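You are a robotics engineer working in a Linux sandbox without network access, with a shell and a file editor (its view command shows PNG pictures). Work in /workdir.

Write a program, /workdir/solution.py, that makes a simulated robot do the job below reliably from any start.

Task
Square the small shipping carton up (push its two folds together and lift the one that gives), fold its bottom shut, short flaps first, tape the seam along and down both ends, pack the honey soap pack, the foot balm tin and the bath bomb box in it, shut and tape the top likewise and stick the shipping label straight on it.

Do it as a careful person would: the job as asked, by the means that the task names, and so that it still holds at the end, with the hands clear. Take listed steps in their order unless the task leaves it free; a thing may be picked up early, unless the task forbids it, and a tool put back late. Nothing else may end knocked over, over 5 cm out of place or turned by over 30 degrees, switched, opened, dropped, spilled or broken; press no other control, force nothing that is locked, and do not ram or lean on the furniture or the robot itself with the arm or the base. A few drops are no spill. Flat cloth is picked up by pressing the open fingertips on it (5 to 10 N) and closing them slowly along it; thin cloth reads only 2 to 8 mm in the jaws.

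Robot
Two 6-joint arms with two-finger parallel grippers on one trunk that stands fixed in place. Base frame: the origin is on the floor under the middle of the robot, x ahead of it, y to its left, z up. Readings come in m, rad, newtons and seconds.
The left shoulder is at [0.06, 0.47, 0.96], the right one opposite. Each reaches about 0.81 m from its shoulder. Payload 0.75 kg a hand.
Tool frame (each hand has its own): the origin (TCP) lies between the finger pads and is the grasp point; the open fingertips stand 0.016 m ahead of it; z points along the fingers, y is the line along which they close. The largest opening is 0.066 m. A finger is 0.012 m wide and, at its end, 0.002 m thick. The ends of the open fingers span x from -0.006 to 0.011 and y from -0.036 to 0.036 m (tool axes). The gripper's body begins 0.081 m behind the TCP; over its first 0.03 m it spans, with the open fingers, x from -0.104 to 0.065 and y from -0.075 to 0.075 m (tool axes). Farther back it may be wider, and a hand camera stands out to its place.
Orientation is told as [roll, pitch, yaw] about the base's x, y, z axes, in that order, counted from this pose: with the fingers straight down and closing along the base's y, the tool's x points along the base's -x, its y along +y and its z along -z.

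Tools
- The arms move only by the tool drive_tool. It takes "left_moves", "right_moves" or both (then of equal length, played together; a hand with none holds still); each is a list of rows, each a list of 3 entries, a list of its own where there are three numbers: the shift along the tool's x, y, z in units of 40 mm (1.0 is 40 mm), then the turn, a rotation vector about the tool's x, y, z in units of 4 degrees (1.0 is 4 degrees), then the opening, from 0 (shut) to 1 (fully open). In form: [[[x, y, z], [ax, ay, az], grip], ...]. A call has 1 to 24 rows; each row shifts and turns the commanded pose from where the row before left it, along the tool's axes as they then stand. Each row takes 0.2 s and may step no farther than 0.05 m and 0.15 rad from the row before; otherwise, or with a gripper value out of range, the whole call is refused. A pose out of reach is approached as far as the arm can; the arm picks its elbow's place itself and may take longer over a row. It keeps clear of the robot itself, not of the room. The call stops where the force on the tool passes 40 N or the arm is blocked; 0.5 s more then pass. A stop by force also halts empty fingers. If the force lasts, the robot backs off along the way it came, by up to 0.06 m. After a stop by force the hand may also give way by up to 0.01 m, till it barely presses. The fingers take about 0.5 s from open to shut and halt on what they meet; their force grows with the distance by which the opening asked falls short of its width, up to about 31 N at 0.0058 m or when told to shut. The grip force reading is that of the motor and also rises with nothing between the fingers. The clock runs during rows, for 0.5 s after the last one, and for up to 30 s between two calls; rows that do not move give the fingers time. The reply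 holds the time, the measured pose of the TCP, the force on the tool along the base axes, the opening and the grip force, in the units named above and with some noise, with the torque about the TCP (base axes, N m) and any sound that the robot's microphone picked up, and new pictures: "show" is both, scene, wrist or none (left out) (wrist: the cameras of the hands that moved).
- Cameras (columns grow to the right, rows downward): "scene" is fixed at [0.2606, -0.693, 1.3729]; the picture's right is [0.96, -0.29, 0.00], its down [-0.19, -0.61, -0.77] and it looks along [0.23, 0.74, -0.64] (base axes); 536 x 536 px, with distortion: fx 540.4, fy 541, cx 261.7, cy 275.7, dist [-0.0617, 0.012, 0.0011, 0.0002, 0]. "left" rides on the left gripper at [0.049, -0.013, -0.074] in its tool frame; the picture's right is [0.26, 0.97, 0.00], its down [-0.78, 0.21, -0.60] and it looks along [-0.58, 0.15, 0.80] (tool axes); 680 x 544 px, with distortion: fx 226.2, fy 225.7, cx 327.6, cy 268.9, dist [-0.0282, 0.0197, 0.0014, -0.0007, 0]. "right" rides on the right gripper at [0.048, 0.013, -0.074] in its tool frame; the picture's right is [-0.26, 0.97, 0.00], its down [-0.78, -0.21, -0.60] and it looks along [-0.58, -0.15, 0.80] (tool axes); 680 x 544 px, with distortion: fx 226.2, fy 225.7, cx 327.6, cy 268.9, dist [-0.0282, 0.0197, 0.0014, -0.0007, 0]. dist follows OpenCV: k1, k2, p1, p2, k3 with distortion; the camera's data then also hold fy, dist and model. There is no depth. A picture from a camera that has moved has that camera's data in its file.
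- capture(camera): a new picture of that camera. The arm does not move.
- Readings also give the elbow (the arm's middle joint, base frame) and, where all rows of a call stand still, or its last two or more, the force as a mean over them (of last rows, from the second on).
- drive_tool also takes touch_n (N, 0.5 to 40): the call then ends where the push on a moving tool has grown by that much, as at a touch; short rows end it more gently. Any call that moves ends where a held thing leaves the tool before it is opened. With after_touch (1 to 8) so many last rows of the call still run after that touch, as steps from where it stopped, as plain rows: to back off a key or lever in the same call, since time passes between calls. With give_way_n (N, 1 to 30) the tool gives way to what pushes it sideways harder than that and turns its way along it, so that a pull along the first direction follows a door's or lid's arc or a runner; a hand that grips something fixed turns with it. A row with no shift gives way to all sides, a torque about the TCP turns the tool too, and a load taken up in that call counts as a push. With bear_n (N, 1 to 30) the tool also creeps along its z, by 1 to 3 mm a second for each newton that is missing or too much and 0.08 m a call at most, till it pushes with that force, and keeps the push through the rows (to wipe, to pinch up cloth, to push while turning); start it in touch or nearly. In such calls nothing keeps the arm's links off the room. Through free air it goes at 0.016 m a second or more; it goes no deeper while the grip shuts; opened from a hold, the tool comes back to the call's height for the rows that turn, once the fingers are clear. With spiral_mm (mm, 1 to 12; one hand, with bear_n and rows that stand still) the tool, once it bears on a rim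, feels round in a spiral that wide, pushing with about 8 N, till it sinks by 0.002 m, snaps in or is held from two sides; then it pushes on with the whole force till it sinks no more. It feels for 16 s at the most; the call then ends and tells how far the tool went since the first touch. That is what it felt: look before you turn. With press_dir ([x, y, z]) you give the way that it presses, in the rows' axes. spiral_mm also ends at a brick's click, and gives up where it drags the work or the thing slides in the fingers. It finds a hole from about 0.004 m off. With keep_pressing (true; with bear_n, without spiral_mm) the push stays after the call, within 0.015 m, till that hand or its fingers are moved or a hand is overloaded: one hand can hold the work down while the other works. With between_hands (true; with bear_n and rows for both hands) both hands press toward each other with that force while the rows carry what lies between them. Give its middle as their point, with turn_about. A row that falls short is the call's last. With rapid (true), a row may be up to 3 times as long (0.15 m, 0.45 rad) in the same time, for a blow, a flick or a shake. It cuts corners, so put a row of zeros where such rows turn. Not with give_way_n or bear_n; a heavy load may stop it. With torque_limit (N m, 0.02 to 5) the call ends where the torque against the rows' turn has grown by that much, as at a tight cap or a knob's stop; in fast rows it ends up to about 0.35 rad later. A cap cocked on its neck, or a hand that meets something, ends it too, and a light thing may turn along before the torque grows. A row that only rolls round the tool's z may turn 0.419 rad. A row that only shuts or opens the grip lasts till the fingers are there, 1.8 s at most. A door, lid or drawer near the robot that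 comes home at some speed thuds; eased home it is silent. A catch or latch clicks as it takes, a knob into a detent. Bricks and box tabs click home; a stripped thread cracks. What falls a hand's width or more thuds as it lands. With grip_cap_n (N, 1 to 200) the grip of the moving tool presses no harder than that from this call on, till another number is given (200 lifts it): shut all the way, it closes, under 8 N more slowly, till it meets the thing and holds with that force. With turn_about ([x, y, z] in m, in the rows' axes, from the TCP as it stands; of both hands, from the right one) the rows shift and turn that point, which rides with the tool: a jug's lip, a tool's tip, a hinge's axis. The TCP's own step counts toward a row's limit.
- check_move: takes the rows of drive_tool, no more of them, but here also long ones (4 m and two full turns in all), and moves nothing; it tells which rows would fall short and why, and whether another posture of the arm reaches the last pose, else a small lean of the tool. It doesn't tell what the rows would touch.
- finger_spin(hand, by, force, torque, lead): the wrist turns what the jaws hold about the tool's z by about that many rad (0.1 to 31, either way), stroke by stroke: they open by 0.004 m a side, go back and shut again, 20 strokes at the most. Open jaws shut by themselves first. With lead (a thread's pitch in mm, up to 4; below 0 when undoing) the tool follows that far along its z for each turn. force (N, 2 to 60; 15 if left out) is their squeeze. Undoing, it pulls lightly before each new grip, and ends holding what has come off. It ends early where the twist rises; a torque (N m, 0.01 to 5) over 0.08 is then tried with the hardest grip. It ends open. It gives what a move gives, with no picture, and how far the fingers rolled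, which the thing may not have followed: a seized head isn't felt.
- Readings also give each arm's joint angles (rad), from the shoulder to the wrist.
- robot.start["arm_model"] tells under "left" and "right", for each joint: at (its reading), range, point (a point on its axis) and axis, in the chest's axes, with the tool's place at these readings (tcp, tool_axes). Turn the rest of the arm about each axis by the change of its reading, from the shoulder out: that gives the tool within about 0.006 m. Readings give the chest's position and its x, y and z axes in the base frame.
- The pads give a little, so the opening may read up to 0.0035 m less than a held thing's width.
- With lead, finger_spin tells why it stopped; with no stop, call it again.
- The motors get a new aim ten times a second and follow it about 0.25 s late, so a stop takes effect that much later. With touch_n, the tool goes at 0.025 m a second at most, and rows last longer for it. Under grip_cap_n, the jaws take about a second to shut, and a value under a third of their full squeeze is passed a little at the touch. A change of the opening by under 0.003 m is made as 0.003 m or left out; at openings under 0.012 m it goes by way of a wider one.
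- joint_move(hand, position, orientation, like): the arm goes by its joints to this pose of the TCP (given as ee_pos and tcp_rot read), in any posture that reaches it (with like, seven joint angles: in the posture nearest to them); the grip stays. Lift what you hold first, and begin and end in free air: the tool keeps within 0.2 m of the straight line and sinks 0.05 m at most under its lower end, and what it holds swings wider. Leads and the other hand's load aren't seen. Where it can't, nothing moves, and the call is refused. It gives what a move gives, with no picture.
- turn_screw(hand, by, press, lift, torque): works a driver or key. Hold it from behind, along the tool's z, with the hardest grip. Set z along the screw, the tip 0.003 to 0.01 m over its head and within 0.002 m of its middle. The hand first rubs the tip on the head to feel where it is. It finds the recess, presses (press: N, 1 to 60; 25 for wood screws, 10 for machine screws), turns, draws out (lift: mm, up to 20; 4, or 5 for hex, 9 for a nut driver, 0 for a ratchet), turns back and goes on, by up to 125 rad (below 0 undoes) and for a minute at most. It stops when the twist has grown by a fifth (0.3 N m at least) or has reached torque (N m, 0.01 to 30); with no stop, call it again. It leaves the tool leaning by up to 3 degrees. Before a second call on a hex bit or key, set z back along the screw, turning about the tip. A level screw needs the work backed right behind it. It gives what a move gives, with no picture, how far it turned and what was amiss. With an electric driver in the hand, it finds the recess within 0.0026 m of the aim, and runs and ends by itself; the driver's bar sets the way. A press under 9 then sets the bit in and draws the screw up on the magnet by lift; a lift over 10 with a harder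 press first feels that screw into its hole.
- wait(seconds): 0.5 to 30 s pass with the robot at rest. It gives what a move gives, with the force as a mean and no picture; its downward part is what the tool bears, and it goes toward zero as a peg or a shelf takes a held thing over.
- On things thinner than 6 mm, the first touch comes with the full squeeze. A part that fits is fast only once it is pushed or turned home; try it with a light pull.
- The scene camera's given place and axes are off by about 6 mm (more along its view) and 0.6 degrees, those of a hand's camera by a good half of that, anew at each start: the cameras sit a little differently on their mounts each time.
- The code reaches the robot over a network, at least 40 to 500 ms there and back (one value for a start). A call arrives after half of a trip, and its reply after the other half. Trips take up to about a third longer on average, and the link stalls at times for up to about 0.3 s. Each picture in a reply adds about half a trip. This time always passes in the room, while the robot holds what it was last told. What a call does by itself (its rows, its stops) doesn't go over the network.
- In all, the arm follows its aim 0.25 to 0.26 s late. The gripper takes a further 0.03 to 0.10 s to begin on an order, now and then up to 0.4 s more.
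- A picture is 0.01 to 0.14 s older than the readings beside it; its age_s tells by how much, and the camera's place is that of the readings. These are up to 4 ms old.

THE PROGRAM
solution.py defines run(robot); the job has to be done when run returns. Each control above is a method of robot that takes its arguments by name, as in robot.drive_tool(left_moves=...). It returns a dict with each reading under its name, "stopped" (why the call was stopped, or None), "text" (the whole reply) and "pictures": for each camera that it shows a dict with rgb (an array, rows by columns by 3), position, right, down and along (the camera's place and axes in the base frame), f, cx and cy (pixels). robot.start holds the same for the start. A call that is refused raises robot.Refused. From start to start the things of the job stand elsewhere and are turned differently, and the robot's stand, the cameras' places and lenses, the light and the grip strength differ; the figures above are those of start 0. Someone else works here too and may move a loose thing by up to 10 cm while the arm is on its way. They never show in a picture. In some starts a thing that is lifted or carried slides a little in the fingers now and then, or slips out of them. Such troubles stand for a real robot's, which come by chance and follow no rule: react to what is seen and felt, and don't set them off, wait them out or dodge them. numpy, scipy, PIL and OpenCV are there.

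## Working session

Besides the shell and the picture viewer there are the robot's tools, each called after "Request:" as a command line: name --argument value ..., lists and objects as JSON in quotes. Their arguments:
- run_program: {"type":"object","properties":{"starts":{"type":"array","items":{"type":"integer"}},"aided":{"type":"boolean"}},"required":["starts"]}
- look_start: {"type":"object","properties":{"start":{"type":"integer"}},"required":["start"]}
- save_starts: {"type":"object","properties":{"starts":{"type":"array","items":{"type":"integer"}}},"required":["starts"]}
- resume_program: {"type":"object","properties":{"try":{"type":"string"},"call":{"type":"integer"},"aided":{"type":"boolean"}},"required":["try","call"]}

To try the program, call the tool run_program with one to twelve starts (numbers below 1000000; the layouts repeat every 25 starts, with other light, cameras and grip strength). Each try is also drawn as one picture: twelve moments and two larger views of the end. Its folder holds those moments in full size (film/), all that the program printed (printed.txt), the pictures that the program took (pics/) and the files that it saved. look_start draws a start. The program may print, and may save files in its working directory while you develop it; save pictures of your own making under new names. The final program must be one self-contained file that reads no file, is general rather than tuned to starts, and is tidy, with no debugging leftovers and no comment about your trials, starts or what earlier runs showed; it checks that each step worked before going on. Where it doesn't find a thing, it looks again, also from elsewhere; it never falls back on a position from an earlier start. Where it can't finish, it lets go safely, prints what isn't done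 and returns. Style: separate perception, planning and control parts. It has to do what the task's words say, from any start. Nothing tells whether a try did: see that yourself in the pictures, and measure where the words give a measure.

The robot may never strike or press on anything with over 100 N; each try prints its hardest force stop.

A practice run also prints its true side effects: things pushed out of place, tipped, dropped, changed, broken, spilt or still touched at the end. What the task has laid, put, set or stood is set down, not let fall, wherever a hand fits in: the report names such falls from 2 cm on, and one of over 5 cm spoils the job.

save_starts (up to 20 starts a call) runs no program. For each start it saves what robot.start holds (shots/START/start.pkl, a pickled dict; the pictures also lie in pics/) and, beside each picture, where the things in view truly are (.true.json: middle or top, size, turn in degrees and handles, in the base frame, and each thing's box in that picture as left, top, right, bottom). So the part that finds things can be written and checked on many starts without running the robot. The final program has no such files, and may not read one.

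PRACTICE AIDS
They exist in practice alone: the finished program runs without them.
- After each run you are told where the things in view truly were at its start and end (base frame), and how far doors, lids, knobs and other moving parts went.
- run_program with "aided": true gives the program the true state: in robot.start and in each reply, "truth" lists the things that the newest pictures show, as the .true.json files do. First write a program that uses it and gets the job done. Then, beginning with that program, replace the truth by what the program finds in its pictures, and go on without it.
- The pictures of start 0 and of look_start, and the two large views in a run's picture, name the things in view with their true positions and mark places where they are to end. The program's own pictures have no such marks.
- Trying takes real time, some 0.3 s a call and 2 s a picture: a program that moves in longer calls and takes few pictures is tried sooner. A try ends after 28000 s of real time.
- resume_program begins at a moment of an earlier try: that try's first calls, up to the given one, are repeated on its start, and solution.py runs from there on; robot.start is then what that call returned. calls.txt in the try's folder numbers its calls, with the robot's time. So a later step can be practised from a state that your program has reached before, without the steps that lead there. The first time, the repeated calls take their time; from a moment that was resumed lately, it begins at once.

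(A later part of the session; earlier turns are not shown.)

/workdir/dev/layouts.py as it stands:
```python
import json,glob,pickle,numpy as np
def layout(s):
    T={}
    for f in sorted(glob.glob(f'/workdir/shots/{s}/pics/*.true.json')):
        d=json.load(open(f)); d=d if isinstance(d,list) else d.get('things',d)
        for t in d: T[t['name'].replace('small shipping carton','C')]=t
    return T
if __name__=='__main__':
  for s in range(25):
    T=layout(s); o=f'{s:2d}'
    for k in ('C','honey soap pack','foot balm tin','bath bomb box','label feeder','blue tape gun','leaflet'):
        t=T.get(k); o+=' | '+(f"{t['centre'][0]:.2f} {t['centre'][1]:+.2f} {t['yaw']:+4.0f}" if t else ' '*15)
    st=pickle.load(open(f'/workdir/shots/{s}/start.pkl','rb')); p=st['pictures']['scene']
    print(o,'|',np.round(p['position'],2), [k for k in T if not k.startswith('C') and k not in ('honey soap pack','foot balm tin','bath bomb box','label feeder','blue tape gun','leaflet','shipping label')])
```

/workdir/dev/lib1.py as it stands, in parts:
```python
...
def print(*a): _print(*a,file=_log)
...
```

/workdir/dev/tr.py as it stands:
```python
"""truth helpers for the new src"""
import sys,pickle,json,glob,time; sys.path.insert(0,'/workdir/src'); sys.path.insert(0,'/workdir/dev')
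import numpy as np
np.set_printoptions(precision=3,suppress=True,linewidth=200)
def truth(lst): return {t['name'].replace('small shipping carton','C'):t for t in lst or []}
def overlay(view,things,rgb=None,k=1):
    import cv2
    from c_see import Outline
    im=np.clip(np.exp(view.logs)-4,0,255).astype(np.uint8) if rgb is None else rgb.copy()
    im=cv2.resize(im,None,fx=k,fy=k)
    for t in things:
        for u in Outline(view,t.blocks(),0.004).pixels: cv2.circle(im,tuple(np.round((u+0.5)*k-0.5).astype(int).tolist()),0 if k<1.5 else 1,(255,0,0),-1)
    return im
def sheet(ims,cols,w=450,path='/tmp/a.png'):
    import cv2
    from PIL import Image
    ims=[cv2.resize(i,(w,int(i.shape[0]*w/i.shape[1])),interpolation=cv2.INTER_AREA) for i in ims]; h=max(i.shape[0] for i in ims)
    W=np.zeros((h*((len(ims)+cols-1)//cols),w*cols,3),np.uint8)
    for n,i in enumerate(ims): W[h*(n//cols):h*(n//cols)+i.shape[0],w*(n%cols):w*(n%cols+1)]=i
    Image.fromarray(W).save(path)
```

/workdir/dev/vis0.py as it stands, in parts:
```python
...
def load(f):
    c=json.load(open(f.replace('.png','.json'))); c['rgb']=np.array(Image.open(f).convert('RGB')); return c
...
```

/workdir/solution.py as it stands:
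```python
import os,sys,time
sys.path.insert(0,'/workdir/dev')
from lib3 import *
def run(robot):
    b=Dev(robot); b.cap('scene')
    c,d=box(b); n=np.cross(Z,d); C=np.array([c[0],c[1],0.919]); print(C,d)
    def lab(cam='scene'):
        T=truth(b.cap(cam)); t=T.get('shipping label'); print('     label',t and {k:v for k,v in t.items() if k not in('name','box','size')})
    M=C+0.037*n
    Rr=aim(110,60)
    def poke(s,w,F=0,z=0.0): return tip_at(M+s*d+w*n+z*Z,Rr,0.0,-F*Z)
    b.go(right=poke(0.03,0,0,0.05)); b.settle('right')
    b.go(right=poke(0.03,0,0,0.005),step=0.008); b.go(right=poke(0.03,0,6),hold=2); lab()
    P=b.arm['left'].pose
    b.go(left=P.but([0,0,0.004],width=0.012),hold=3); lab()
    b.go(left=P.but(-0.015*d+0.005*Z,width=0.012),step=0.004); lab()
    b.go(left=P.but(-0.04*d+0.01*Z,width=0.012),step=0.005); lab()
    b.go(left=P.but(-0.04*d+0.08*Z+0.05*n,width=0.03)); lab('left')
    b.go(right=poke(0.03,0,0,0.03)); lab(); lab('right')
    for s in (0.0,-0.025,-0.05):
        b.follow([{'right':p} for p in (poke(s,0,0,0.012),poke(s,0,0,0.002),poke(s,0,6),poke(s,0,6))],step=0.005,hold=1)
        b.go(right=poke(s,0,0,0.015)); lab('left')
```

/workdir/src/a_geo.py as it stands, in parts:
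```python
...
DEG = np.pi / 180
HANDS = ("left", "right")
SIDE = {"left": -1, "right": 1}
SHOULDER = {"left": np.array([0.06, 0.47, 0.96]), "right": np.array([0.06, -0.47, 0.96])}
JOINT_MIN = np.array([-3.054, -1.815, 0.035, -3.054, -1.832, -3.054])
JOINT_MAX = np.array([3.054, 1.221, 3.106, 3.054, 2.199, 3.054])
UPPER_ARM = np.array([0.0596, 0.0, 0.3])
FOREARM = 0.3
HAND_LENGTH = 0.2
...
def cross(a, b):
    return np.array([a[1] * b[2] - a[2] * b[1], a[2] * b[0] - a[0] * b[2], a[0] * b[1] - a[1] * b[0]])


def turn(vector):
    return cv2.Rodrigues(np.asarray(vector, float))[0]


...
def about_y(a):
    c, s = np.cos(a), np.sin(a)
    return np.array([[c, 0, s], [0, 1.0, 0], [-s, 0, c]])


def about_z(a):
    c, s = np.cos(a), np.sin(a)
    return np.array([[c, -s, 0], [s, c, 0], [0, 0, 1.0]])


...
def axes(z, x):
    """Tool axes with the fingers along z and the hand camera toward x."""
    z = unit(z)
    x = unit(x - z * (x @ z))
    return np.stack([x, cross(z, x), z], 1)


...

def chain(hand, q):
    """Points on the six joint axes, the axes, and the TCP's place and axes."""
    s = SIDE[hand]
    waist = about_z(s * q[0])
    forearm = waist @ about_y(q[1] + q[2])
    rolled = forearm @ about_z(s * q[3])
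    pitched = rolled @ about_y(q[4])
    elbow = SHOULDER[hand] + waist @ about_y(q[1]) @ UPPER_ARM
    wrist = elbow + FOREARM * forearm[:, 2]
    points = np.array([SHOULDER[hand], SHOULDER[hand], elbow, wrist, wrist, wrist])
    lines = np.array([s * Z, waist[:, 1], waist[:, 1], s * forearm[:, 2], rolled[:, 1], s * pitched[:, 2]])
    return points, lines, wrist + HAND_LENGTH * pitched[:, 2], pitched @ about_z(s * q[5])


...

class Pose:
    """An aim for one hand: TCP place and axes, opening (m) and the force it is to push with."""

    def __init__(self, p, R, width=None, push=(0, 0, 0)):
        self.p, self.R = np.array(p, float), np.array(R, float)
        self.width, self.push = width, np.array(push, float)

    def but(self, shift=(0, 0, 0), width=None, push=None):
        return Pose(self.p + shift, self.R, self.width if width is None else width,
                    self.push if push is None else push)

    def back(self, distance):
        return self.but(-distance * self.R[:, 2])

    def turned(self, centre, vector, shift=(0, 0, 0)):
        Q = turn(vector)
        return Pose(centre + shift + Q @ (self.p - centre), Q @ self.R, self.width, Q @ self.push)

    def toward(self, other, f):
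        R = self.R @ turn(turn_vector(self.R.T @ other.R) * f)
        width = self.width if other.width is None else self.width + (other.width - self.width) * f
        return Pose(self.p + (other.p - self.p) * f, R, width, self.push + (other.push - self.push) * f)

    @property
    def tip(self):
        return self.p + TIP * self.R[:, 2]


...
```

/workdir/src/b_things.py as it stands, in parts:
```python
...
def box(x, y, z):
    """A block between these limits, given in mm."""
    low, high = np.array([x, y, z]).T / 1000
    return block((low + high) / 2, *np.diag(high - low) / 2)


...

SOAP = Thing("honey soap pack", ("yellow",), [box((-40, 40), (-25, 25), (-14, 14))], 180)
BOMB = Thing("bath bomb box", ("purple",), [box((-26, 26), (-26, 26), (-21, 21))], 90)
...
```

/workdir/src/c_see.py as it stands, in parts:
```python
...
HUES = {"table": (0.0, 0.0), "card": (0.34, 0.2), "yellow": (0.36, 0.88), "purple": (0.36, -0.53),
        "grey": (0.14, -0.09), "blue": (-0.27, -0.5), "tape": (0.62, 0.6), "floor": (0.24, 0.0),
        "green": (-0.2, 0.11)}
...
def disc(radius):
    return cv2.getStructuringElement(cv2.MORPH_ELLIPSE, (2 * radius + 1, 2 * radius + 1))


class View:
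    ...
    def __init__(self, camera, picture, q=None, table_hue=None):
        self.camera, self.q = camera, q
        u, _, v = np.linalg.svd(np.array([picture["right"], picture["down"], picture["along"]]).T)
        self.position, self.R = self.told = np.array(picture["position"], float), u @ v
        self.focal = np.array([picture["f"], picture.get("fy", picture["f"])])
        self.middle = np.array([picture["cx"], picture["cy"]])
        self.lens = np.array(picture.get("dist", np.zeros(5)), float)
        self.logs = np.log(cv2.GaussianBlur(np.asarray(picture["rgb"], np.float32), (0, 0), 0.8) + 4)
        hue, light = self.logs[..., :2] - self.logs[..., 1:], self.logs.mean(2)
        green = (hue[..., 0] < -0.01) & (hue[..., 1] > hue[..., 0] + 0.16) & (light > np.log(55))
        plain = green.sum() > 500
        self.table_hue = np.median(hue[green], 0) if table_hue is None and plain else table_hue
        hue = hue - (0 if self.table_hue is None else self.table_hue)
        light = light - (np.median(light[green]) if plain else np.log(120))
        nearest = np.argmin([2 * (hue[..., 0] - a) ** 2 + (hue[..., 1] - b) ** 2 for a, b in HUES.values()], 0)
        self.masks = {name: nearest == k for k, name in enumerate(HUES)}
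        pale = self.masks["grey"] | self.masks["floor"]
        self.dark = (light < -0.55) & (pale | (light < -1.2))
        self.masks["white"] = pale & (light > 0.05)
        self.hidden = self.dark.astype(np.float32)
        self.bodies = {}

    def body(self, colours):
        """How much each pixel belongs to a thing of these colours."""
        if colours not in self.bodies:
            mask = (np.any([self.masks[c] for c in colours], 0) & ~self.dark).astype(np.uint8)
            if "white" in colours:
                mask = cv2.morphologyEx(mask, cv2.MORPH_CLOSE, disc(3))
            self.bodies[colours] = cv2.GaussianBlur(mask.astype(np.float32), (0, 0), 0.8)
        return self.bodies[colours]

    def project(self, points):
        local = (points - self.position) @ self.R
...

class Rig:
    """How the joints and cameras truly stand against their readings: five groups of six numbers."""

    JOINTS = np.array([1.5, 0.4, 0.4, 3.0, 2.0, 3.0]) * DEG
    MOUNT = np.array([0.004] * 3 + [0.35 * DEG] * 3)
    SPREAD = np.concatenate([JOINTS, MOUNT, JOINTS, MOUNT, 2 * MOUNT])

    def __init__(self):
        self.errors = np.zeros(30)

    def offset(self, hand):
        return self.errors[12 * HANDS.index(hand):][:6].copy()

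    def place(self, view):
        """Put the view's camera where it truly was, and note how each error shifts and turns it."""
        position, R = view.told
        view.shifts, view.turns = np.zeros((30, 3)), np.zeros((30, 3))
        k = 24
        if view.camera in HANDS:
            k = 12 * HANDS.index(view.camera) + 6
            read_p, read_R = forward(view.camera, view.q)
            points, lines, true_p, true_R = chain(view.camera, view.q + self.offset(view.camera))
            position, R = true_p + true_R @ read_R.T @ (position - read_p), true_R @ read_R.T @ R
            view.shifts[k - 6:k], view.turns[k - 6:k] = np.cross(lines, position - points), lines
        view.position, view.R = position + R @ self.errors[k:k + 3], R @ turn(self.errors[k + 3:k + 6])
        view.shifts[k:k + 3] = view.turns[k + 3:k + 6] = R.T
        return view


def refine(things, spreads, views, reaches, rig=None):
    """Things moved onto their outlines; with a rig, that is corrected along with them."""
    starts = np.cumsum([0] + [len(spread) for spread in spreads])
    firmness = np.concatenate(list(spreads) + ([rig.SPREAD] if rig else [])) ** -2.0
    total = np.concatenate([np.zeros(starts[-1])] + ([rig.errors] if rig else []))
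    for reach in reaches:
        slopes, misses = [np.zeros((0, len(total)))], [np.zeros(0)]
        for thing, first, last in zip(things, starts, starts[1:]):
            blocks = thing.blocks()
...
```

```bash
cd /workdir; for n in 030 032 035 036 041 044; do echo "=== $n"; tail -n +4 runs/${n}_start2/solution.py; done
```

```text
=== 030
def flap(b,n):
    t=truth(b.last)['C '+n+' flap']; return np.array(t['pivot']),np.array(t['axis']),t['now']
def run(robot):
    b=Bot1(robot)
    b.by('up',left=[0,0.05,0.2,0.6],right=[0,-0.05,0.2,0.6],step=0.04)
    for k,t in truth(b.last).items():
        if 'pivot' in t: print(k,t['pivot'],t['axis'],t['now'])
    HL,aL,_=flap(b,'left bottom'); HR,aR,_=flap(b,'right bottom')
    yaw=np.arctan2(*(HL-HR)[[1,0]])-np.pi/2; Q=Rz(yaw); print('yaw',np.degrees(yaw))
    RL=Q@aim(0,70); F=HL+[0,0.002,0.06+0.008]
    b.jm('left',F-0.06*RL[:,2],RL,flip=False)
    b.to('down',left=(F,RL),hold=1)
    b.to('grip',left=(F,RL,0),hold=3)
    HR,aR,_=flap(b,'right bottom')
    w=0.04
    def P(a,r=0.058):
        e=np.interp(a,[0,45,90,135],[65,75,95,105]); side=np.interp(a,[0,60,110],[0,5,17])
        R=Q@Ry(-np.radians(side))@Rx(np.radians(90-e))@aim(0,90)
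        a=np.radians(a); c=HR+Q@(r*np.array([0,np.sin(a),np.cos(a)])+0.004*np.array([0,-np.cos(a),np.sin(a)])+[0.012,0,0])+[0,0,0.005]
        return (c-0.016*R[:,2]+w/2*R[:,1],R,w/0.066)
    p,R,_=P(-8); b.jm('right',p+[0,0,0.05],R,flip=False)
    b.to('pre',right=P(-8),hold=1)
    lo=-8
    for a,back in ((10,None),(20,None),(35,None),(50,None),(70,10),(90,None),(110,40),(130,None),(150,50)):
        b.path([{'right':P(t)} for t in np.linspace(lo,a,int((a-lo)/5)+1)[1:]],tag='fold%d'%a,hold=1); lo=a
        if a in (35,70,110,150): b.cap('scene')
        if back is None: continue
        b.path([{'right':P(t)} for t in np.arange(a-10,back-1,-10)],tag='back',hold=1)
        lo=back
    b.by('up',right=[0,0,0.1]); b.cap('scene')
=== 032
def run(robot):
    b=Bot1(robot)
    b.by('away',right=[-0.05,-0.25,0.02],step=0.04)
    b.by('open',left=[0,0,0,0.5],hold=2)
    c,d=box(b); Q=Rz(np.arctan2(d[1],d[0])+np.pi/2)
    H=flap(b,'left bottom')[0]
    b.to('retilt',left=(H+[0,0,0.068],Q@aim(0,115)),hold=1)
    b.by('grip',left=[0,0,0,0],hold=3)
    b.by('lift',left=[0,0,0.018])
    c,d=box(b)
    b.path(carry(b,c,np.array([0.39,-0.08,c[2]])-c,[0,0,-np.arctan2(d[1],d[0])],12,('left',)),tag='turn',hold=1)
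    b.by('down',left=[0,0,-0.018],hold=1)
    c,d=box(b); n=np.cross(Z,d); print(c,d)
    H=flap(b,'front bottom')[0]; print(H)
    R=aim(0,70); F=H+0.06*d+[0,0,0.066]
    b.to('pre',right=(F+[0,0,0.06],R,0.6),step=0.03); b.to('pre',right=(F,R),hold=1); b.by('grip',right=[0,0,0,0],hold=3)
    b.cap('scene')
    b.by('open',left=[0,0,0,0.45],hold=2); b.by('up',left=[0,0,0.06],step=0.03)
    c,d=box(b); n=np.cross(Z,d)
    H=flap(b,'left bottom')[0]
    def P(a): return hookpose(H,d,n,a,np.interp(a,[0,45,90,135],[70,75,85,88]),25,off=-0.015,dz=0.008,w=0.03)
    p,R,g=P(-10); b.to('pre',left=(p+[0,0,0.05],R,g)); b.to('pre',left=P(-10),hold=1)
    lo=-10
    for a in (20,40,70,110,150,160):
        b.path([{'left':P(t)} for t in np.linspace(lo,a,int((a-lo)/7)+1)[1:]],tag='fold%d'%a,hold=1); lo=a
    b.cap('scene')
    b.path([{'left':P(t)} for t in np.arange(150,60,-15)],tag='back',hold=1)
    b.by('up',left=[0,0.04,0.09],step=0.03); b.by('away',left=[0,0.2,0.0],step=0.04); b.cap('scene')
=== 035
def run(robot):
    b=Bot1(robot)
    c,d=box(b); n=np.cross(Z,d)
    H=flap(b,'left bottom')[0]; hold=b.cmd['right']
    def P(a):
        F=np.interp(a,[0,20,28,50],[0,8,8,2])
        t=hookpose(H,d,n,a,np.interp(a,[0,45,90,135],[70,75,85,88]),25,off=np.interp(a,[20,70],[-0.015,-0.038]),dz=np.interp(a,[0,60],[0.012,0.008]),w=0.03,r=np.interp(a,[30,90],[0.064,0.052]))
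        return {'left':wz('left',t,F*d),'right':wz('right',hold,-F*d)}
    b.by('up',left=[-0.03,0.05,0.04],step=0.03)
    p,R,g=P(-10)['left']; b.jm('left',p+[0,0,0.06],R,flip=False); b.path([P(-10)],tag='pre',hold=1)
    lo=-10
    for a in (10,20,30,40,70,110,150,160):
        b.path([P(t) for t in np.linspace(lo,a,int((a-lo)/7)+2)[1:]],tag='fold%d'%a,hold=1); lo=a
    b.cap('scene')
    b.path([P(t) for t in np.arange(150,60,-15)],tag='back',hold=1)
    b.by('up',left=[0,0.04,0.09],step=0.03); b.by('away',left=[0,0.2,0.0],step=0.04)
    c,d=box(b); n=np.cross(Z,d)
    HF=flap(b,'front bottom')[0]; HB=flap(b,'back bottom')[0]
    def B(H,nin,off,a,r=0.062):
        el=np.interp(a,[0,90],[10,22]); R=aim(np.degrees(np.arctan2(nin[1],nin[0])),el); a=np.radians(a)
        return tipto(H+off*d+r*(np.sin(a)*nin+np.cos(a)*Z)+0.008*(-np.cos(a)*nin+np.sin(a)*Z)+[0,0,0.01],R,1.0)
    def W(a):
        F=np.interp(a,[0,20,28,50],[0,12,12,3])
        return {'left':wz('left',B(HB,-n,0.04,a),-F*n),'right':wz('right',hold,F*n)}
    t=W(-25)['left']; b.jm('left',t[0]+[0,0,0.03],t[1])
    b.path([W(-15)],tag='pre',hold=1)
    lo=-15
    for a in (10,15,20,25,30,45,60):
        b.path([W(t) for t in np.linspace(lo,a,int((a-lo)/5)+1)[1:]],tag='fold%d'%a,hold=1); lo=a
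    b.path([W(t) for t in (40,20)],tag='back',hold=1); b.by('away',left=[0,0.08,0],hold=1); b.to('rel',right=hold,hold=1); b.cap('scene')
    HF=flap(b,'front bottom')[0]
    b.by('press',right=[0,0,-0.008],hold=1)
    for i in range(5): b.path(carry(b,HF-[0,0,0.008],w=-d*np.radians(8),n=2,hands=('right',)),tag='bend',hold=1)
    b.cap('scene')
=== 036
def run(robot):
    b=Bot1(robot)
    c,d=box(b); n=np.cross(Z,d)
    p,R=b.cmd['left']; tip=p+0.016*R[:,2]-0.015*R[:,1]*np.sign(R[:,1]@d)
    b.path(carry(b,tip,w=n*np.radians(10),n=2,hands=('left',)),tag='tilt',hold=1)
    for i in range(6):
        b.by('push',left=list(-0.006*d),hold=1)
    b.by('back',left=list(0.06*d),hold=1)
    b.by('up',left=[0,0,0.1],hold=1)
    b.by('up',left=[0,0.04,0.07],step=0.03); b.by('away',left=[0,0.2,0.0],step=0.04)
    b.cap('scene')
=== 041
def run(robot):
    b=Bot1(robot)
    b.last=robot.wait(seconds=30); b.report(('left',),'wait')
    b.by('up',left=[0,0.03,0.08],hold=1); b.by('away',left=[0,0.2,0.03],step=0.04)
    c,d=box(b); yaw=np.degrees(np.arctan2(d[1],d[0])); print(c,d)
    b.by('lift',right=[0,0,0.025],hold=1)
    b.path(carry(b,c,d=[0.39-c[0],-0.04-c[1],0],w=Z*np.radians(-25-yaw),n=5,hands=('right',)),tag='turn')
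    b.by('set',right=[0,0,-0.025],hold=1)
    c,d=box(b); n=np.cross(Z,d); hold=b.cmd['right']
    HB=flap(b,'back bottom')[0]; a0=flap(b,'back bottom')[2]
    def W(a):
        F=np.interp(a,[0,30,60,90],[0,2,3,0])
        return {'left':wz('left',forkpose(HB,-n,a,xs=-d),-F*n),'right':wz('right',hold,F*n)}
    p,R,g=W(a0-15)['left']; b.jm('left',p+0.03*n+0.02*Z,R)
    b.path([W(a0-15)],tag='pre',hold=1)
    lo=a0-15
    for a in (70,90):
        b.path([W(t) for t in np.linspace(lo,a,int((a-lo)/5)+1)[1:]],tag='fold%d'%a,hold=1); lo=a
    b.by('press',left=[0,0,-0.015],hold=1); b.cap('scene')
    b.by('open',right=[0,0,0,0.5],hold=2); b.by('up',right=[0,0,0.06]); b.by('away',right=list(-0.1*n+0.02*Z),step=0.04)
    c,d=box(b); n=np.cross(Z,d)
    HF=flap(b,'front bottom')[0]; hl=b.cmd['left']
    def W(a):
        F=np.interp(a,[-10,0,15,30,80],[0,2,7,7,0])
        return {'right':wz('right',forkpose(HF,n,a,e=np.interp(a,[0,90],[35,55]),r=np.interp(a,[30,90],[0.062,0.052]),xs=-d,dz=0.005),F*n),'left':wz('left',hl,-F*n)}
    t=W(-25)['right']; b.jm('right',t[0]+[0,0,0.02],t[1])
    b.path([W(-15)],tag='pre',hold=1)
    lo=-15
    for a in (20,30,45,60,90):
        b.path([W(t) for t in np.linspace(lo,a,int((a-lo)/5)+1)[1:]],tag='fold%d'%a,hold=1); lo=a
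    b.by('press',right=[0,0,-0.012],hold=1); b.cap('scene')
=== 044
def run(robot):
    b=Bot1(robot)
    c,d=box(b); n=np.cross(Z,d); t=-d; top=flap(b,'back bottom')[0][2]; print(top)
    C=np.array([c[0],c[1],top])
    b.by('more',right=[0,0,-0.008],hold=1)
    b.by('up',left=list(0.03*n+0.08*Z),right=list(-0.03*n+0.08*Z),hold=1)
    b.jm('right',[0.42,-0.553,0.95],aim(0,90),flip=False)
    def V(a,r=0.062):
        R=frame(-Z-t*np.interp(a,[48,80],[0.3,0.0]),x=t)
        a=np.radians(a); return (C+0.07*t+(r*np.cos(a)+0.016+0.004)*Z,R,2*(0.077-r*np.sin(a))/0.066)
    b.by('up',left=[0,0.02,0.08])
    p,R,g=V(48); b.to('over',left=(p+0.07*Z+0.02*t,frame(-Z-0.6*t,x=t),g)); b.to('pre',left=(p+0.02*Z,R,g),hold=1)
    b.path([{'left':V(a)} for a in range(50,91,5)],tag='both',hold=1)
    b.by('press',left=[0,0,-0.008],hold=1); b.by('press',left=[0,0,-0.008],hold=1); b.cap('scene')
    T=truth(b.cap('right')); g=T['blue tape gun']; print(g)
    yaw=np.radians(g['yaw']); u=np.array([np.cos(yaw),np.sin(yaw),0]); v=np.array([-u[1],u[0],0])
    o=np.array(g['centre'])+0.1415*u-0.0505*v
    R=aim(g['yaw'],90)
    p=o-0.195*u+0.033*v; p[2]=0.762
    b.to(right=(p+[0,0,0.06],R,0.7)); b.to(right=(p,R,0.7),step=0.01); b.to('grip',right=(p,R,0),hold=4)
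    b.to('lift',right=(p+[0,0,0.24],R),step=0.012,hold=1); gs(b)
    b.to('yaw',right=([0.45,-0.45,1.08],aim(-90,90)),hold=1); gs(b)
    b.to('tilt',right=gunpose(C-0.17*t+0.0*Z,t,0),hold=1); gs(b)
    b.to('pre',right=gunpose(C-0.15*t-0.025*Z,t,-25),hold=1); gs(b); b.cap('scene'); b.cap('left')
    for k in range(5):
        b.by('in',right=list(0.008*t),hold=1); gs(b)
    b.cap('scene'); b.cap('left')
```

```bash
cd /workdir; for n in 051 052 054 056 057 058; do echo "=== $n"; tail -n +4 runs/${n}_start2/solution.py; done; python3 dev/layouts.py
```

```text
=== 051
from lib2 import gs
def run(robot):
    b=Dev(robot); T=truth(b.cap('right')); g=T['blue tape gun']; b.cap('scene')
    c,d=box(b); n=np.cross(Z,d); t=-d; C=np.array([c[0],c[1],0.919])
    A=b.arm['right']; L=b.arm['left']
    u=heading(g['yaw']); v=np.cross(Z,u)
    o=np.array(g['centre'])+0.1415*u-0.0505*v
    p=o-0.195*u+0.033*v; p[2]=0.762
    P=Pose(p,axes(-Z,u),0.046)
    b.swing('right',P.back(0.12))
    b.go(right=P.back(0.04)); b.go(right=P,step=0.01); b.go(right=P.but(width=0),hold=4)
    A.load=(2.0,np.array([0.05,0,0.0]))
    b.go(right=P.but(0.08*Z,width=0),step=0.01); gs(b)
    A.load=(4.5,np.array([0.05,0,0.04]))
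    b.go(right=P.but(0.26*Z,width=0),step=0.012,hold=1); gs(b); b.cap('scene'); b.cap('right')
    b.swing('right',gunB(np.array([0.55,-0.3,0.92]),heading(130),0)); gs(b); b.cap('scene'); b.cap('right')
    b.go(right=gunB(C-0.17*t+0.02*Z,t,0),hold=1); gl(b,C,t); gs(b); b.cap('scene'); b.cap('right'); b.cap('left')
=== 052
def run(robot):
    b=Dev(robot); b.cap('scene')
    c,d=box(b); n=np.cross(Z,d); t=-d; C=np.array([c[0],c[1],0.919])
    A=b.arm['right']; L=b.arm['left']; A.load=(4.5,np.array([0.065,0,0.05]))
    off=np.array([0,0.0,-0.001])
    def G(s,z,l,F=(0,0)): return gunB(C+(s+0.005*F[0])*t+z*Z+off,t,l,beta=55).but(push=F[0]*t+F[1]*Z)
    b.go(right=G(-0.145,-0.045,-15),hold=1); r=gl(b,C,t)
    b.tag='in'
    for F in (3,5,6):
        b.go(right=G(-0.126,-0.045,-15,(F,0)),hold=1,step=0.005); gl(b,C,t)
    b.tag='up'
    for z in (-0.03,-0.02,-0.01):
        b.go(right=G(-0.126,z,-15,(6,0)),step=0.005); gl(b,C,t)
    b.tag='over'
    for s,z,l,F in ((-0.126,0.0,-15,(4,0)),(-0.126,0.016,-12,(1,0)),(-0.11,0.018,-12,(1,0)),(-0.105,0.012,-8,(1,-8)),(-0.085,0.012,-5,(1,-8)),(-0.07,0.012,0,(1,-8)),(-0.055,0.012,0,(1,-8))):
        b.go(right=G(s,z,l,F),step=0.005); gl(b,C,t)
    b.tag='left'
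    b.swing('left',Pose(L.now.p+0.04*Z+0.01*n,axes(-Z-0.25*t,t)))
    f=forkpose(C+0.077*n-0.04*t-0.002*Z,-n,90,e=48,r=0.032,w=0.045,xs=t)
    b.go(left=f.but(0.06*n+0.07*Z),hold=1)
    b.tag='top'
    for s,l in ((-0.04,0),(-0.01,6),(0.02,10),(0.05,10),(0.08,10),(0.095,10),(0.107,10)):
        b.go(right=G(s,0.012,l,(0,-7)),step=0.005); gl(b,C,t)
    b.cap('scene')
    b.tag='fork'
    b.go(left=f.but(0.01*n+0.02*Z),hold=1); b.go(left=f.but(push=-12*Z-1*n),hold=1)
    b.tag='edge'
    for s,z,l,F in ((0.107,0.016,35,(0,0)),(0.118,0.016,50,(0,0)),(0.131,0.005,58,(0,0)),(0.128,-0.006,58,(-2,0)),(0.126,-0.008,58,(-3,0)),(0.126,-0.008,58,(-4,0)),(0.126,-0.008,58,(-5,0))):
        b.go(right=G(s,z,l,F),step=0.005,hold=1); gl(b,C,t)
    b.tag='down'
    for z in (-0.016,-0.024,-0.032,-0.04,-0.048,-0.056,-0.064,-0.072):
        b.go(right=G(0.126,z,58,(-5,0)),step=0.005); gl(b,C,t)
    b.cap('scene')
    b.tag='cut'
    for s,z,l in ((0.135,-0.07,58),(0.14,-0.07,45),(0.15,-0.06,35),(0.16,-0.05,25),(0.18,-0.03,25),(0.2,0.0,25),(0.2,0.05,15)):
        b.go(right=G(s,z,l),step=0.01); gl(b,C,t)
    b.go(left=f.but(0.06*n+0.07*Z)); b.cap('scene')
=== 054
from lib2 import gs
def run(robot):
    b=Dev(robot); b.cap('scene')
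    for h in HANDS: b.arm[h].set_offset(OFF2[h])
    c,d=box(b); n=np.cross(Z,d); t=-d; C=np.array([c[0],c[1],0.919])
    A=b.arm['right']; L=b.arm['left']; A.load=(4.5,np.array([0.065,0,0.05]))
    def G(s,z,l,F=(0,0)): return gunT(C+(s+0.004*F[0])*t+z*Z,t,l).but(push=F[0]*t+F[1]*Z)
    b.tag='edge'
    for s,z,l,F in ((0.107,0.02,35,(0,0)),(0.135,0.02,55,(0,0)),(0.135,-0.008,55,(0,0)),(0.1255,-0.008,55,(-2,0)),(0.1255,-0.008,55,(-3,0)),(0.1255,-0.008,55,(-4,0)),(0.1255,-0.008,55,(-5,0))):
        b.go(right=G(s,z,l,F),step=0.005,hold=1); gl(b,C,t)
    b.tag='down'
    for z in (-0.016,-0.024,-0.032,-0.04,-0.048,-0.056,-0.064,-0.072,-0.08):
        b.go(right=G(0.1255,z,55,(-5,0)),step=0.005); gl(b,C,t)
    b.cap('scene')
    b.tag='cut'
    for s,z,l in ((0.1255,-0.08,48),(0.1255,-0.08,42),(0.128,-0.08,37),(0.131,-0.08,32)):
        b.go(right=G(s,z,l,(-3,0)),step=0.005,hold=1); gl(b,C,t)
    b.tag='away'
    for s,z,l in ((0.145,-0.08,35),(0.16,-0.06,35),(0.18,-0.03,25),(0.2,0.0,25),(0.2,0.05,15),(0.15,0.08,5)):
        b.go(right=G(s,z,l),step=0.01); gl(b,C,t)
    b.tag='ret'
    b.go(left=L.pose.but(0.06*n+0.09*Z,push=(0,0,0)))
    b.go(right=G(-0.1,0.08,0),step=0.04)
    b.swing('right',gunT(np.array([0.55,-0.3,0.95]),heading(130),0))
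    u=heading(5); v=np.cross(Z,u); p=np.array([0.479,-0.553,0.762])+(0.1415-0.1975)*u+(0.033-0.0505)*v
    P=Pose(p,axes(-Z,u),0.0)
    b.swing('right',P.but(0.24*Z),like=np.array([-16,5,95,0,80,159])*DEG); gs(b)
    b.go(right=P.but(0.13*Z-0.0*u)); gs(b); A.load=(2.0,np.array([0.05,0,0.0]))
    for z in (0.09,0.06,0.03,0.004): b.go(right=P.but(z*Z),step=0.008); gs(b)
    A.load=None; b.go(right=P.but(0.004*Z,width=0.05),hold=3); b.go(right=P.but(0.15*Z,width=0.05)); gs(b)
    b.cap('scene')
    b.swing('left',Pose([0.4,0.25,1.0],aim(-20,70))); b.cap('left'); b.cap('right')
=== 056
def run(robot):
    b=Dev(robot)
    for h in HANDS: b.arm[h].set_offset(OFF2[h])
    def lab(cam='right'):
        T=truth(b.cap(cam)); t=T.get('shipping label'); print('     label',t and {k:v for k,v in t.items() if k not in('name','box')})
    b.swing('right',Pose([0.50,-0.10,0.90],aim(70,35,180)))
    R=aim(0,30,-90); P=Pose([0.533,0.125,0.817],R,0.03)
    b.swing('left',P.but([-0.05,0.0,0.07])); b.go(left=P.but([-0.035,0,0.012])); b.settle('left'); lab('left')
    b.go(left=P,step=0.008,hold=1); lab(); b.go(left=P.but(width=0),hold=4); lab()
    for dx,dz in ((0.002,0.015),(0.012,0.04),(0.03,0.07),(0.05,0.1),(0.05,0.14),(-0.03,0.16)):
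        b.go(left=P.but([dx,0,dz],width=0),step=0.005); lab()
    lab('scene'); lab('left')
=== 057
def run(robot):
    b=Dev(robot); b.cap('scene')
    c,d=box(b); n=np.cross(Z,d); C=np.array([c[0],c[1],0.919]); print(C,d)
    def lab(cam='right'):
        T=truth(b.cap(cam)); t=T.get('shipping label'); print('     label',t and {k:v for k,v in t.items() if k not in('name','box','size')})
    b.swing('right',Pose([0.52,-0.2,1.03],aim(90,55)))
    R=aim(0,20,-90); P=Pose([0.529,0.125,0.820],R,0.024)
    b.swing('left',P.but([-0.03,0.03,0.1])); b.go(left=P.but([-0.035,0,0.015])); b.settle('left')
    b.go(left=P,step=0.008,hold=1); b.go(left=P.but(width=0),hold=4); lab('scene')
    b.follow([{'left':P.but([dx,0,dz],width=0)} for dx,dz in ((0.002,0.015),(0.012,0.04),(0.025,0.07),(0.025,0.1),(-0.02,0.2))],step=0.008); lab('scene')
    az=azimuth_of(d); end=C+0.037*n+0.057*d
    def hold(a,el): return Pose(end-0.111*np.cos(a*DEG)*d+(0.111*np.sin(a*DEG)+0.002)*Z,aim(az,el,-90),0)
    b.go(left=hold(33,20).but([0,0,0.03])); b.settle('left'); lab()
    b.go(left=hold(33,20),step=0.005); lab()
    b.go(left=hold(20,20),step=0.005); lab()
    b.go(left=hold(6,20),step=0.005); lab(); lab('scene')
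=== 058
def run(robot):
    b=Dev(robot); b.cap('scene')
    c,d=box(b); n=np.cross(Z,d); C=np.array([c[0],c[1],0.919]); print(C,d)
    def lab(cam='scene'):
        T=truth(b.cap(cam)); t=T.get('shipping label'); print('     label',t and {k:v for k,v in t.items() if k not in('name','box','size')})
    M=C+0.037*n
    Rr=aim(110,60)
    def poke(s,w,F=0,z=0.0): return tip_at(M+s*d+w*n+z*Z,Rr,0.0,-F*Z)
    b.go(right=poke(0.03,0,0,0.05)); b.settle('right')
    b.go(right=poke(0.03,0,0,0.005),step=0.008); b.go(right=poke(0.03,0,6),hold=2); lab()
    P=b.arm['left'].pose
    b.go(left=P.but([0,0,0.004],width=0.012),hold=3); lab()
    b.go(left=P.but(-0.015*d+0.005*Z,width=0.012),step=0.004); lab()
    b.go(left=P.but(-0.04*d+0.01*Z,width=0.012),step=0.005); lab()
    b.go(left=P.but(-0.04*d+0.08*Z+0.05*n,width=0.03)); lab('left')
    b.go(right=poke(0.03,0,0,0.03)); lab(); lab('right')
    for s in (0.0,-0.025,-0.05):
        b.follow([{'right':p} for p in (poke(s,0,0,0.012),poke(s,0,0,0.002),poke(s,0,6),poke(s,0,6))],step=0.005,hold=1)
        b.go(right=poke(s,0,0,0.015)); lab('left')
 0 | 0.49 -0.07  -96 | 0.42 +0.13 -180 | 0.59 +0.11  -70 | 0.51 +0.26  +99 | 0.65 +0.24  -98 |                 |                 | [ 0.26 -0.69  1.37] []
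 1 |                 | 0.48 +0.14 -164 | 0.45 +0.01  +46 | 0.36 +0.07 +100 | 0.61 +0.07  -90 |                 |                 | [ 0.13 -0.76  1.43] []
 2 | 0.45 -0.14  -90 | 0.46 +0.18  +15 | 0.43 +0.09  -16 | 0.33 +0.10 +121 | 0.61 +0.12  -90 |                 |                 | [ 0.31 -0.19  1.76] []
 3 | 0.49 -0.17  -86 | 0.43 +0.17 +175 | 0.31 +0.03  +12 | 0.42 +0.02 +128 |                 | 0.51 -0.56   -4 | 0.80 -0.29  -85 | [ 0.28 -0.27  1.77] []
 4 | 0.44 -0.17  -83 | 0.43 +0.20  +27 | 0.61 -0.06 +176 | 0.45 +0.02 -149 | 0.59 +0.10 -102 | 0.55 -0.60   +5 |                 | [0.25 0.04 1.83] []
 5 | 0.42 -0.25 -110 | 0.48 -0.08   -1 | 0.42 +0.12  -98 | 0.36 -0.03  +17 | 0.60 +0.04 -107 |                 | 0.76 -0.43  -97 | [0.09 0.15 2.07] []
 6 | 0.39 -0.25  -65 | 0.41 +0.12  -91 | 0.58 -0.13 -105 | 0.40 -0.06 -100 |                 | 0.49 -0.59   -2 | 0.81 -0.38  -83 | [ 0.21 -0.05  1.81] []
 7 | 0.39 -0.24  -84 | 0.35 -0.01  -73 | 0.44 +0.14  -98 | 0.45 +0.04  +22 | 0.59 +0.09  -87 | 0.50 -0.56  -12 |                 | [-0.01 -0.18  2.01] []
 8 | 0.44 -0.22  -99 | 0.46 +0.15 +117 | 0.53 -0.02  -78 | 0.34 +0.00  -60 | 0.61 +0.12  -87 | 0.61 -0.62   +4 |                 | [ 0.15 -0.17  1.74] []
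 9 | 0.51 -0.16 -112 | 0.46 +0.25 +117 | 0.48 +0.04  -75 | 0.56 +0.24 +146 |                 |                 |                 | [0.16 0.77 1.69] ['short divider', 'bamboo wall panel']
10 | 0.35 -0.21  -77 | 0.28 +0.10  +72 | 0.55 -0.17 +134 | 0.39 +0.11  +51 | 0.52 +0.05  -93 | 0.42 -0.63   +7 |                 | [ 0.17 -0.15  1.75] []
11 | 0.31 -0.14  -69 | 0.30 +0.19  +66 | 0.41 +0.07  +78 | 0.40 +0.17 +129 | 0.56 +0.13  -87 |                 | 0.66 -0.22  -91 | [-0.13 -0.17  2.02] []
12 |                 | 0.39 +0.11   +3 | 0.34 +0.03  +69 | 0.37 +0.18  -86 | 0.61 +0.12  -90 |                 |                 | [ 0.33 -0.32  1.74] []
13 |                 | 0.40 +0.27  -20 | 0.38 +0.04 +147 | 0.48 +0.06  +40 | 0.56 +0.21  -93 |                 | 0.69 -0.20  -90 | [ 0.14 -0.23  1.76] []
14 | 0.34 -0.18  -91 | 0.34 +0.20  +47 | 0.53 -0.03  -90 | 0.36 +0.01 -120 | 0.58 +0.11  -72 | 0.49 -0.54   +5 |                 | [ 0.06 -0.1   1.74] []
15 | 0.51 -0.15  -95 | 0.47 +0.20 +155 | 0.49 +0.04  +83 | 0.32 +0.09  +85 | 0.61 +0.12  -90 |                 |                 | [ 0.29 -0.03  1.74] []
16 | 0.38 -0.18  -75 | 0.38 +0.15  +56 | 0.40 +0.01  +31 | 0.57 -0.17   -1 | 0.58 +0.18 -126 | 0.50 -0.48  +20 |                 | [0.27 0.19 1.73] []
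17 | 0.38 -0.08 -105 | 0.41 +0.22  -53 | 0.56 +0.06   +4 | 0.28 +0.13  -89 | 0.55 +0.17  -91 |                 | 0.74 -0.07  -89 | [0.   0.11 2.02] []
18 | 0.45 -0.27  -23 | 0.42 +0.13 +119 | 0.37 -0.07 -134 | 0.38 +0.04  +95 | 0.60 -0.03 -101 |                 |                 | [ 0.28 -0.05  1.76] []
19 | 0.42 -0.15 -103 | 0.43 +0.23 -160 | 0.28 +0.18 -169 | 0.35 +0.08  +51 | 0.56 +0.06 -104 |                 | 0.78 -0.22  -96 | [0.28 0.16 1.72] []
20 | 0.48 -0.14  -91 | 0.51 +0.23  -38 | 0.50 +0.09  +97 | 0.41 +0.11  -94 |                 |                 |                 | [0.24 0.38 1.89] ['short divider', 'bamboo wall panel']
21 | 0.48 -0.09  -72 | 0.49 +0.23  +92 | 0.58 +0.12  -29 | 0.45 +0.12  -85 | 0.64 +0.25  -80 |                 |                 | [ 0.3  -0.24  1.71] []
22 | 0.36 -0.25  -73 | 0.30 +0.17 -173 | 0.42 +0.17 +135 | 0.33 +0.01  -98 | 0.55 +0.00  -93 |                 | 0.67 -0.29  -89 | [ 0.   -0.09  2.09] []
23 |                 | 0.32 +0.06  +82 | 0.44 +0.11 +151 | 0.41 -0.08  +15 |                 | 0.43 -0.57   +8 |                 | [0.08 0.08 1.93] ['green brush cup', 'short divider', 'bamboo wall panel', 'long slotted block']
24 | 0.49 -0.10  -90 | 0.47 +0.21 +178 | 0.47 +0.29  -18 | 0.58 +0.07  +89 |                 |                 |                 | [0.25 0.4  1.91] ['short divider']
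```

View /workdir/start0/pics/000_scene.png

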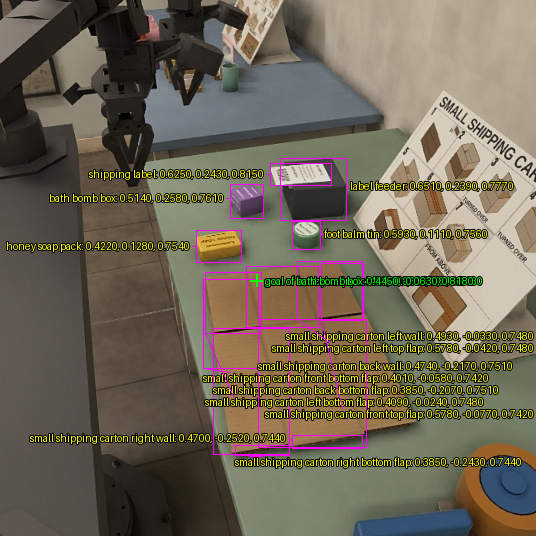

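```bash
cd /workdir; python3 - <<'E'
s=open('src/a_geo.py').read()
a=s.index('def chain(hand, q):'); b=s.index('class Pose:')
new='''class Linkage:
    """An arm's kinematics; the errors are those of its joint zeros and of its shoulder's place and tilt."""

    def __init__(self, hand, errors=np.zeros(12)):
        self.side = SIDE[hand]
        self.zero, self.shoulder, self.tilt = errors[:6].copy(), SHOULDER[hand] + errors[6:9], turn(errors[9:12])

    def chain(self, q):
        """Points on the six joint axes, the axes, and the TCP's place and axes."""
        s, q = self.side, q + self.zero
        waist = self.tilt @ about_z(s * q[0])
        forearm = waist @ about_y(q[1] + q[2])
        rolled = forearm @ about_z(s * q[3])
        pitched = rolled @ about_y(q[4])
        elbow = self.shoulder + waist @ about_y(q[1]) @ UPPER_ARM
        wrist = elbow + FOREARM * forearm[:, 2]
        points = np.array([self.shoulder, self.shoulder, elbow, wrist, wrist, wrist])
        lines = np.array([s * waist[:, 2], waist[:, 1], waist[:, 1], s * forearm[:, 2], rolled[:, 1], s * pitched[:, 2]])
        return points, lines, wrist + HAND_LENGTH * pitched[:, 2], pitched @ about_z(s * q[5])

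    def forward(self, q):
        return Pose(*self.chain(q)[2:])

    def postures(self, pose):
        """The joint angles for a pose with the wrist bent either way, within their ranges or not."""
        s, w = self.side, (pose.p - HAND_LENGTH * pose.R[:, 2] - self.shoulder) @ self.tilt
        upper, offset = np.hypot(UPPER_ARM[0], UPPER_ARM[2]), np.arctan2(UPPER_ARM[0], UPPER_ARM[2])
        c = (w @ w - upper ** 2 - FOREARM ** 2) / (2 * upper * FOREARM)
        if abs(c) > 1:
            return []
        bend, waist = np.arccos(c), np.arctan2(w[1], w[0])
        shoulder = (np.arctan2(np.hypot(w[0], w[1]), w[2]) - offset
                    - np.arctan2(FOREARM * np.sin(bend), upper + FOREARM * c))
        M = (self.tilt @ about_z(waist) @ about_y(shoulder + bend + offset)).T @ pose.R
        return [np.array([s * waist, shoulder, bend + offset, s * np.arctan2(k * M[1, 2], k * M[0, 2]),
                          k * np.arctan2(np.hypot(M[0, 2], M[1, 2]), M[2, 2]),
                          s * np.arctan2(k * M[2, 1], -k * M[2, 0])]) - self.zero for k in (1, -1)]

    def nearest(self, pose, near):
        found = [q for q in self.postures(pose) if (q >= JOINT_MIN).all() and (q <= JOINT_MAX).all()]
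        return min(found, key=lambda q: np.abs(q - near).sum()) if found else None


'''
s=s[:a]+new+s[b:]
open('src/a_geo.py','w').write(s)
s=open('src/c_see.py').read()
a=s.index('class Rig:'); b=s.index('def refine(')
new='''class Rig:
    """How the joints, shoulders and cameras truly stand against what the robot tells of them."""

    JOINTS = np.array([1.5, 0.4, 0.4, 3.0, 2.0, 3.0]) * DEG
    BASE = np.array([0.006, 0.006, 0.004, 0.4 * DEG, 0.4 * DEG, 0.01 * DEG])
    MOUNT = np.array([0.004] * 3 + [0.35 * DEG] * 3)
    SPREAD = np.concatenate([JOINTS, BASE, MOUNT, JOINTS, BASE, MOUNT, 2 * MOUNT])

    def __init__(self):
        self.errors = np.zeros(len(self.SPREAD))

    def linkage(self, hand):
        return Linkage(hand, self.errors[18 * HANDS.index(hand):][:12])

    def place(self, view):
        """Put the view's camera where it truly was, and note how each error shifts and turns it."""
        position, R = view.told
        view.shifts, view.turns = np.zeros((2, len(self.errors), 3))
        k = 36
        if view.camera in HANDS:
            k = 18 * HANDS.index(view.camera) + 12
            read = Linkage(view.camera).forward(view.q)
            points, lines, true_p, true_R = self.linkage(view.camera).chain(view.q)
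            position, R = true_p + true_R @ read.R.T @ (position - read.p), true_R @ read.R.T @ R
            view.shifts[k - 12:k - 6], view.turns[k - 12:k - 6] = np.cross(lines, position - points), lines
            view.shifts[k - 6:k - 3] = view.turns[k - 3:k] = np.eye(3)
            view.shifts[k - 3:k] = np.cross(np.eye(3), position - points[0])
        view.position, view.R = position + R @ self.errors[k:k + 3], R @ turn(self.errors[k + 3:k + 6])
        view.shifts[k:k + 3] = view.turns[k + 3:k + 6] = R.T
        return view


'''
s=s[:a]+new+s[b:]
open('src/c_see.py','w').write(s)
E
python3 /tmp/c2.py; python3 - <<'E'
import pickle
st=pickle.load(open('/workdir/shots/4/start.pkl','rb'))
print([k for k in st]); print(st['arm_model']['left'])
E
```

```text
2 fixed  +0.2/0.75 +0.1/0.65 +0.1/0.51 | +3.0/1.38 +2.3/0.77 +1.8/0.72 | +1.2/1.22 +1.0/0.97 +0.8/0.86 | -0.2/1.28 +0.7/1.27 +0.5/1.67 | -0.4/0.78 -0.4/0.61 -0.4/0.39 |
['stopped', 'text', 'time', 'left_ee_pos', 'left_tcp_rot', 'left_ft_force', 'left_moment', 'left_grip_width', 'left_grasp_force', 'left_joint angles', 'left_elbow', 'right_ee_pos', 'right_tcp_rot', 'right_ft_force', 'right_moment', 'right_grip_width', 'right_grasp_force', 'right_joint angles', 'right_elbow', 'chest position', 'chest axes', 'pictures', 'arm_model']
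{'at': [0.95661, 0.5318, 0.0, 1.08315, 0.0, 1.5523, 0.95086], 'range': [[-3.05433, 3.05433], [-1.81514, 1.22173], [0.0, 0.0], [0.03491, 3.10669], [-3.05433, 3.05433], [-1.8326, 2.19911], [-3.05433, 3.05433]], 'point': [[0.06, 0.47, -0.048], [0.06, 0.47, 0.0], [0.06, 0.47, 0.0], [0.1773, 0.3037, 0.2284], [0.2924, 0.1404, 0.2195], [0.35, 0.0588, 0.2151], [0.3484, 0.061, 0.1104]], 'axis': [[0.0, 0.0, -1.0], [0.8172, 0.5763, 0.0], [0.0, 0.0, 0.0], [0.8172, 0.5763, 0.0], [-0.5758, 0.8164, 0.0442], [0.8172, 0.5763, 0.0], [0.0148, -0.0209, 0.9997]], 'slides': [False, False, False, False, False, False, False], 'tcp': [0.3471, 0.063, 0.0154], 'tool_axes': [[-0.9999, 0.0048, 0.0141], [0.0051, 0.9998, 0.0209], [-0.014, 0.0209, -0.9997]]}Traceback (most recent call last):
  File "/tmp/c2.py", line 23, in <module>
    print(s,name,o); print('    ',(rig.errors.reshape(5,6)[[0,2]]/DEG).round(2).tolist(),(rig.errors.reshape(5,6)[[1,3,4],:3]*1e3).round(1).tolist(),(t2[0].p-th[0].p)*1e3)
                                   ~~~~~~~~~~~~~~~~~~^^^^^
ValueError: cannot reshape array of size 42 into shape (5,6)
```

```bash
cd /workdir; python3 - <<'E'
s=open('src/c_see.py').read()
s=s.replace('''        hue = hue - (0 if self.table_hue is None else self.table_hue)
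''','''        self.hue = hue = hue - (0 if self.table_hue is None else self.table_hue)
''')
s=s.replace('''            if "white" in colours:
                mask = cv2.morphologyEx(mask, cv2.MORPH_CLOSE, disc(3))
''','''            if "white" in colours:
                mask = cv2.morphologyEx(mask, cv2.MORPH_CLOSE, disc(3))
            elif len(colours) == 1 and colours != ("table",):
                full = np.array(HUES[colours[0]])
                mask |= cv2.dilate(mask, disc(3)) & (self.hue @ full > 0.45 * full @ full)
''')
open('src/c_see.py','w').write(s)
s=open('src/b_things.py').read()
s=s.replace("box((-40, 40), (-25, 25), (-14, 14))","box((-39, 39), (-24, 24), (-14, 13))")
open('src/b_things.py','w').write(s)
s=open('/tmp/c2.py').read()
s=s.replace("(rig.errors.reshape(5,6)[[0,2]]/DEG).round(2).tolist(),(rig.errors.reshape(5,6)[[1,3,4],:3]*1e3).round(1).tolist()","(rig.errors.reshape(7,6)[[0,3]]/DEG).round(1).tolist(),(rig.errors.reshape(7,6)[[1,4,2,5,6],:3]*1e3).round(0).tolist()")
open('/tmp/c2.py','w').write(s)
E
python3 /tmp/c2.py
```

```text
2 fixed  +0.2/0.75 +0.1/0.66 +0.2/0.51 | +0.8/1.21 +0.8/0.59 +0.3/0.55 | +0.5/0.92 +0.3/0.59 +0.1/0.59 | -0.2/1.28 +0.7/1.38 +0.3/1.58 | -0.4/0.74 -0.4/0.53 -0.4/0.32 |
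     [[-0.0, -0.3, 0.2, 0.4, -0.5, -0.4], [-0.8, -0.2, -0.1, 2.1, 1.1, -0.6]] [[-1.0, 1.0, -4.0], [1.0, -0.0, 1.0], [-2.0, 0.0, -5.0], [-0.0, 3.0, 4.0], [-3.0, 0.0, 5.0]] [ 0.067 -0.194 -0.138]
2 free  +0.1/0.74 +0.0/0.64 +0.1/0.52 | +0.4/1.17 +0.8/0.59 +0.3/0.40 | +0.3/0.88 +0.2/0.55 +0.0/0.47 | -0.2/1.27 +0.7/1.37 +0.3/1.59 | -0.3/0.76 -0.4/0.57 -0.4/0.23 |
     [[0.1, -0.3, 0.2, 0.4, -0.5, -0.5], [-0.9, -0.3, -0.1, 2.1, 1.1, -0.6]] [[0.0, 1.0, -3.0], [-0.0, -1.0, -0.0], [-2.0, 0.0, -5.0], [-0.0, 3.0, 4.0], [-1.0, 0.0, 4.0]] [-0.208 -1.494 -0.499]
4 fixed  +0.1/0.83 -0.0/0.73 +0.2/0.51 | +0.9/1.18 +0.9/0.57 -0.3/0.50 | +0.1/0.85 +0.3/0.85 -0.1/0.42 | +0.5/1.43 +0.8/1.27 +1.4/1.68 | -0.1/1.03 -0.8/0.65 -0.5/0.34 |
     [[-0.8, -0.8, -0.5, 2.4, -1.3, 2.5], [0.3, 0.3, -0.2, -1.7, 0.6, 3.4]] [[-7.0, 4.0, -2.0], [0.0, 3.0, -1.0], [1.0, -1.0, 5.0], [-2.0, -2.0, 0.0], [2.0, 5.0, -1.0]] [ 0.012 -0.115 -0.094]
4 free  +0.0/0.84 -0.0/0.71 +0.1/0.55 | +0.7/1.12 +0.8/0.58 -0.3/0.46 | +0.0/0.85 +0.3/0.82 -0.1/0.48 | +0.6/1.46 +0.8/1.29 +1.3/1.67 | -0.1/0.93 -0.8/0.61 -0.5/0.42 |
     [[-0.3, -0.8, -0.5, 2.4, -1.3, 2.5], [-0.1, 0.2, -0.2, -1.7, 0.6, 3.4]] [[1.0, 1.0, -2.0], [1.0, -0.0, -1.0], [1.0, -1.0, 5.0], [-1.0, -2.0, 0.0], [3.0, 1.0, -0.0]] [ 2.797 -5.977 -0.329]
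20 fixed  +0.1/0.81 +0.1/0.70 +0.4/0.62 | +0.6/0.75 +0.7/0.57 -0.3/0.78 | +0.5/0.70 +0.4/0.82 +0.2/0.30 | +0.2/1.48 +0.7/1.57 -0.0/1.84 | -0.5/0.78 -0.3/0.45 -0.6/0.42 |
     [[1.1, -0.2, -0.5, -1.9, -2.3, -1.0], [1.1, -0.2, -0.3, -3.7, -1.3, -1.0]] [[-9.0, 3.0, -4.0], [-8.0, 2.0, -1.0], [-0.0, 2.0, -1.0], [-0.0, 0.0, 8.0], [6.0, -0.0, -6.0]] [ 0.086 -0.169 -0.11 ]
20 free  +0.0/0.79 +0.1/0.68 +0.2/0.60 | +0.4/0.66 +0.7/0.45 -0.4/0.56 | +0.5/0.65 +0.4/0.82 +0.2/0.34 | +0.1/1.41 +0.6/1.65 -0.1/1.88 | -0.5/0.78 -0.3/0.44 -0.7/0.35 |
     [[1.1, -0.3, -0.5, -1.9, -2.3, -1.1], [1.1, -0.3, -0.2, -3.7, -1.3, -1.0]] [[1.0, 1.0, -3.0], [1.0, -0.0, -2.0], [-0.0, 1.0, -2.0], [0.0, -0.0, 8.0], [4.0, -3.0, -6.0]] [ 9.308 -2.518 -0.328]
```

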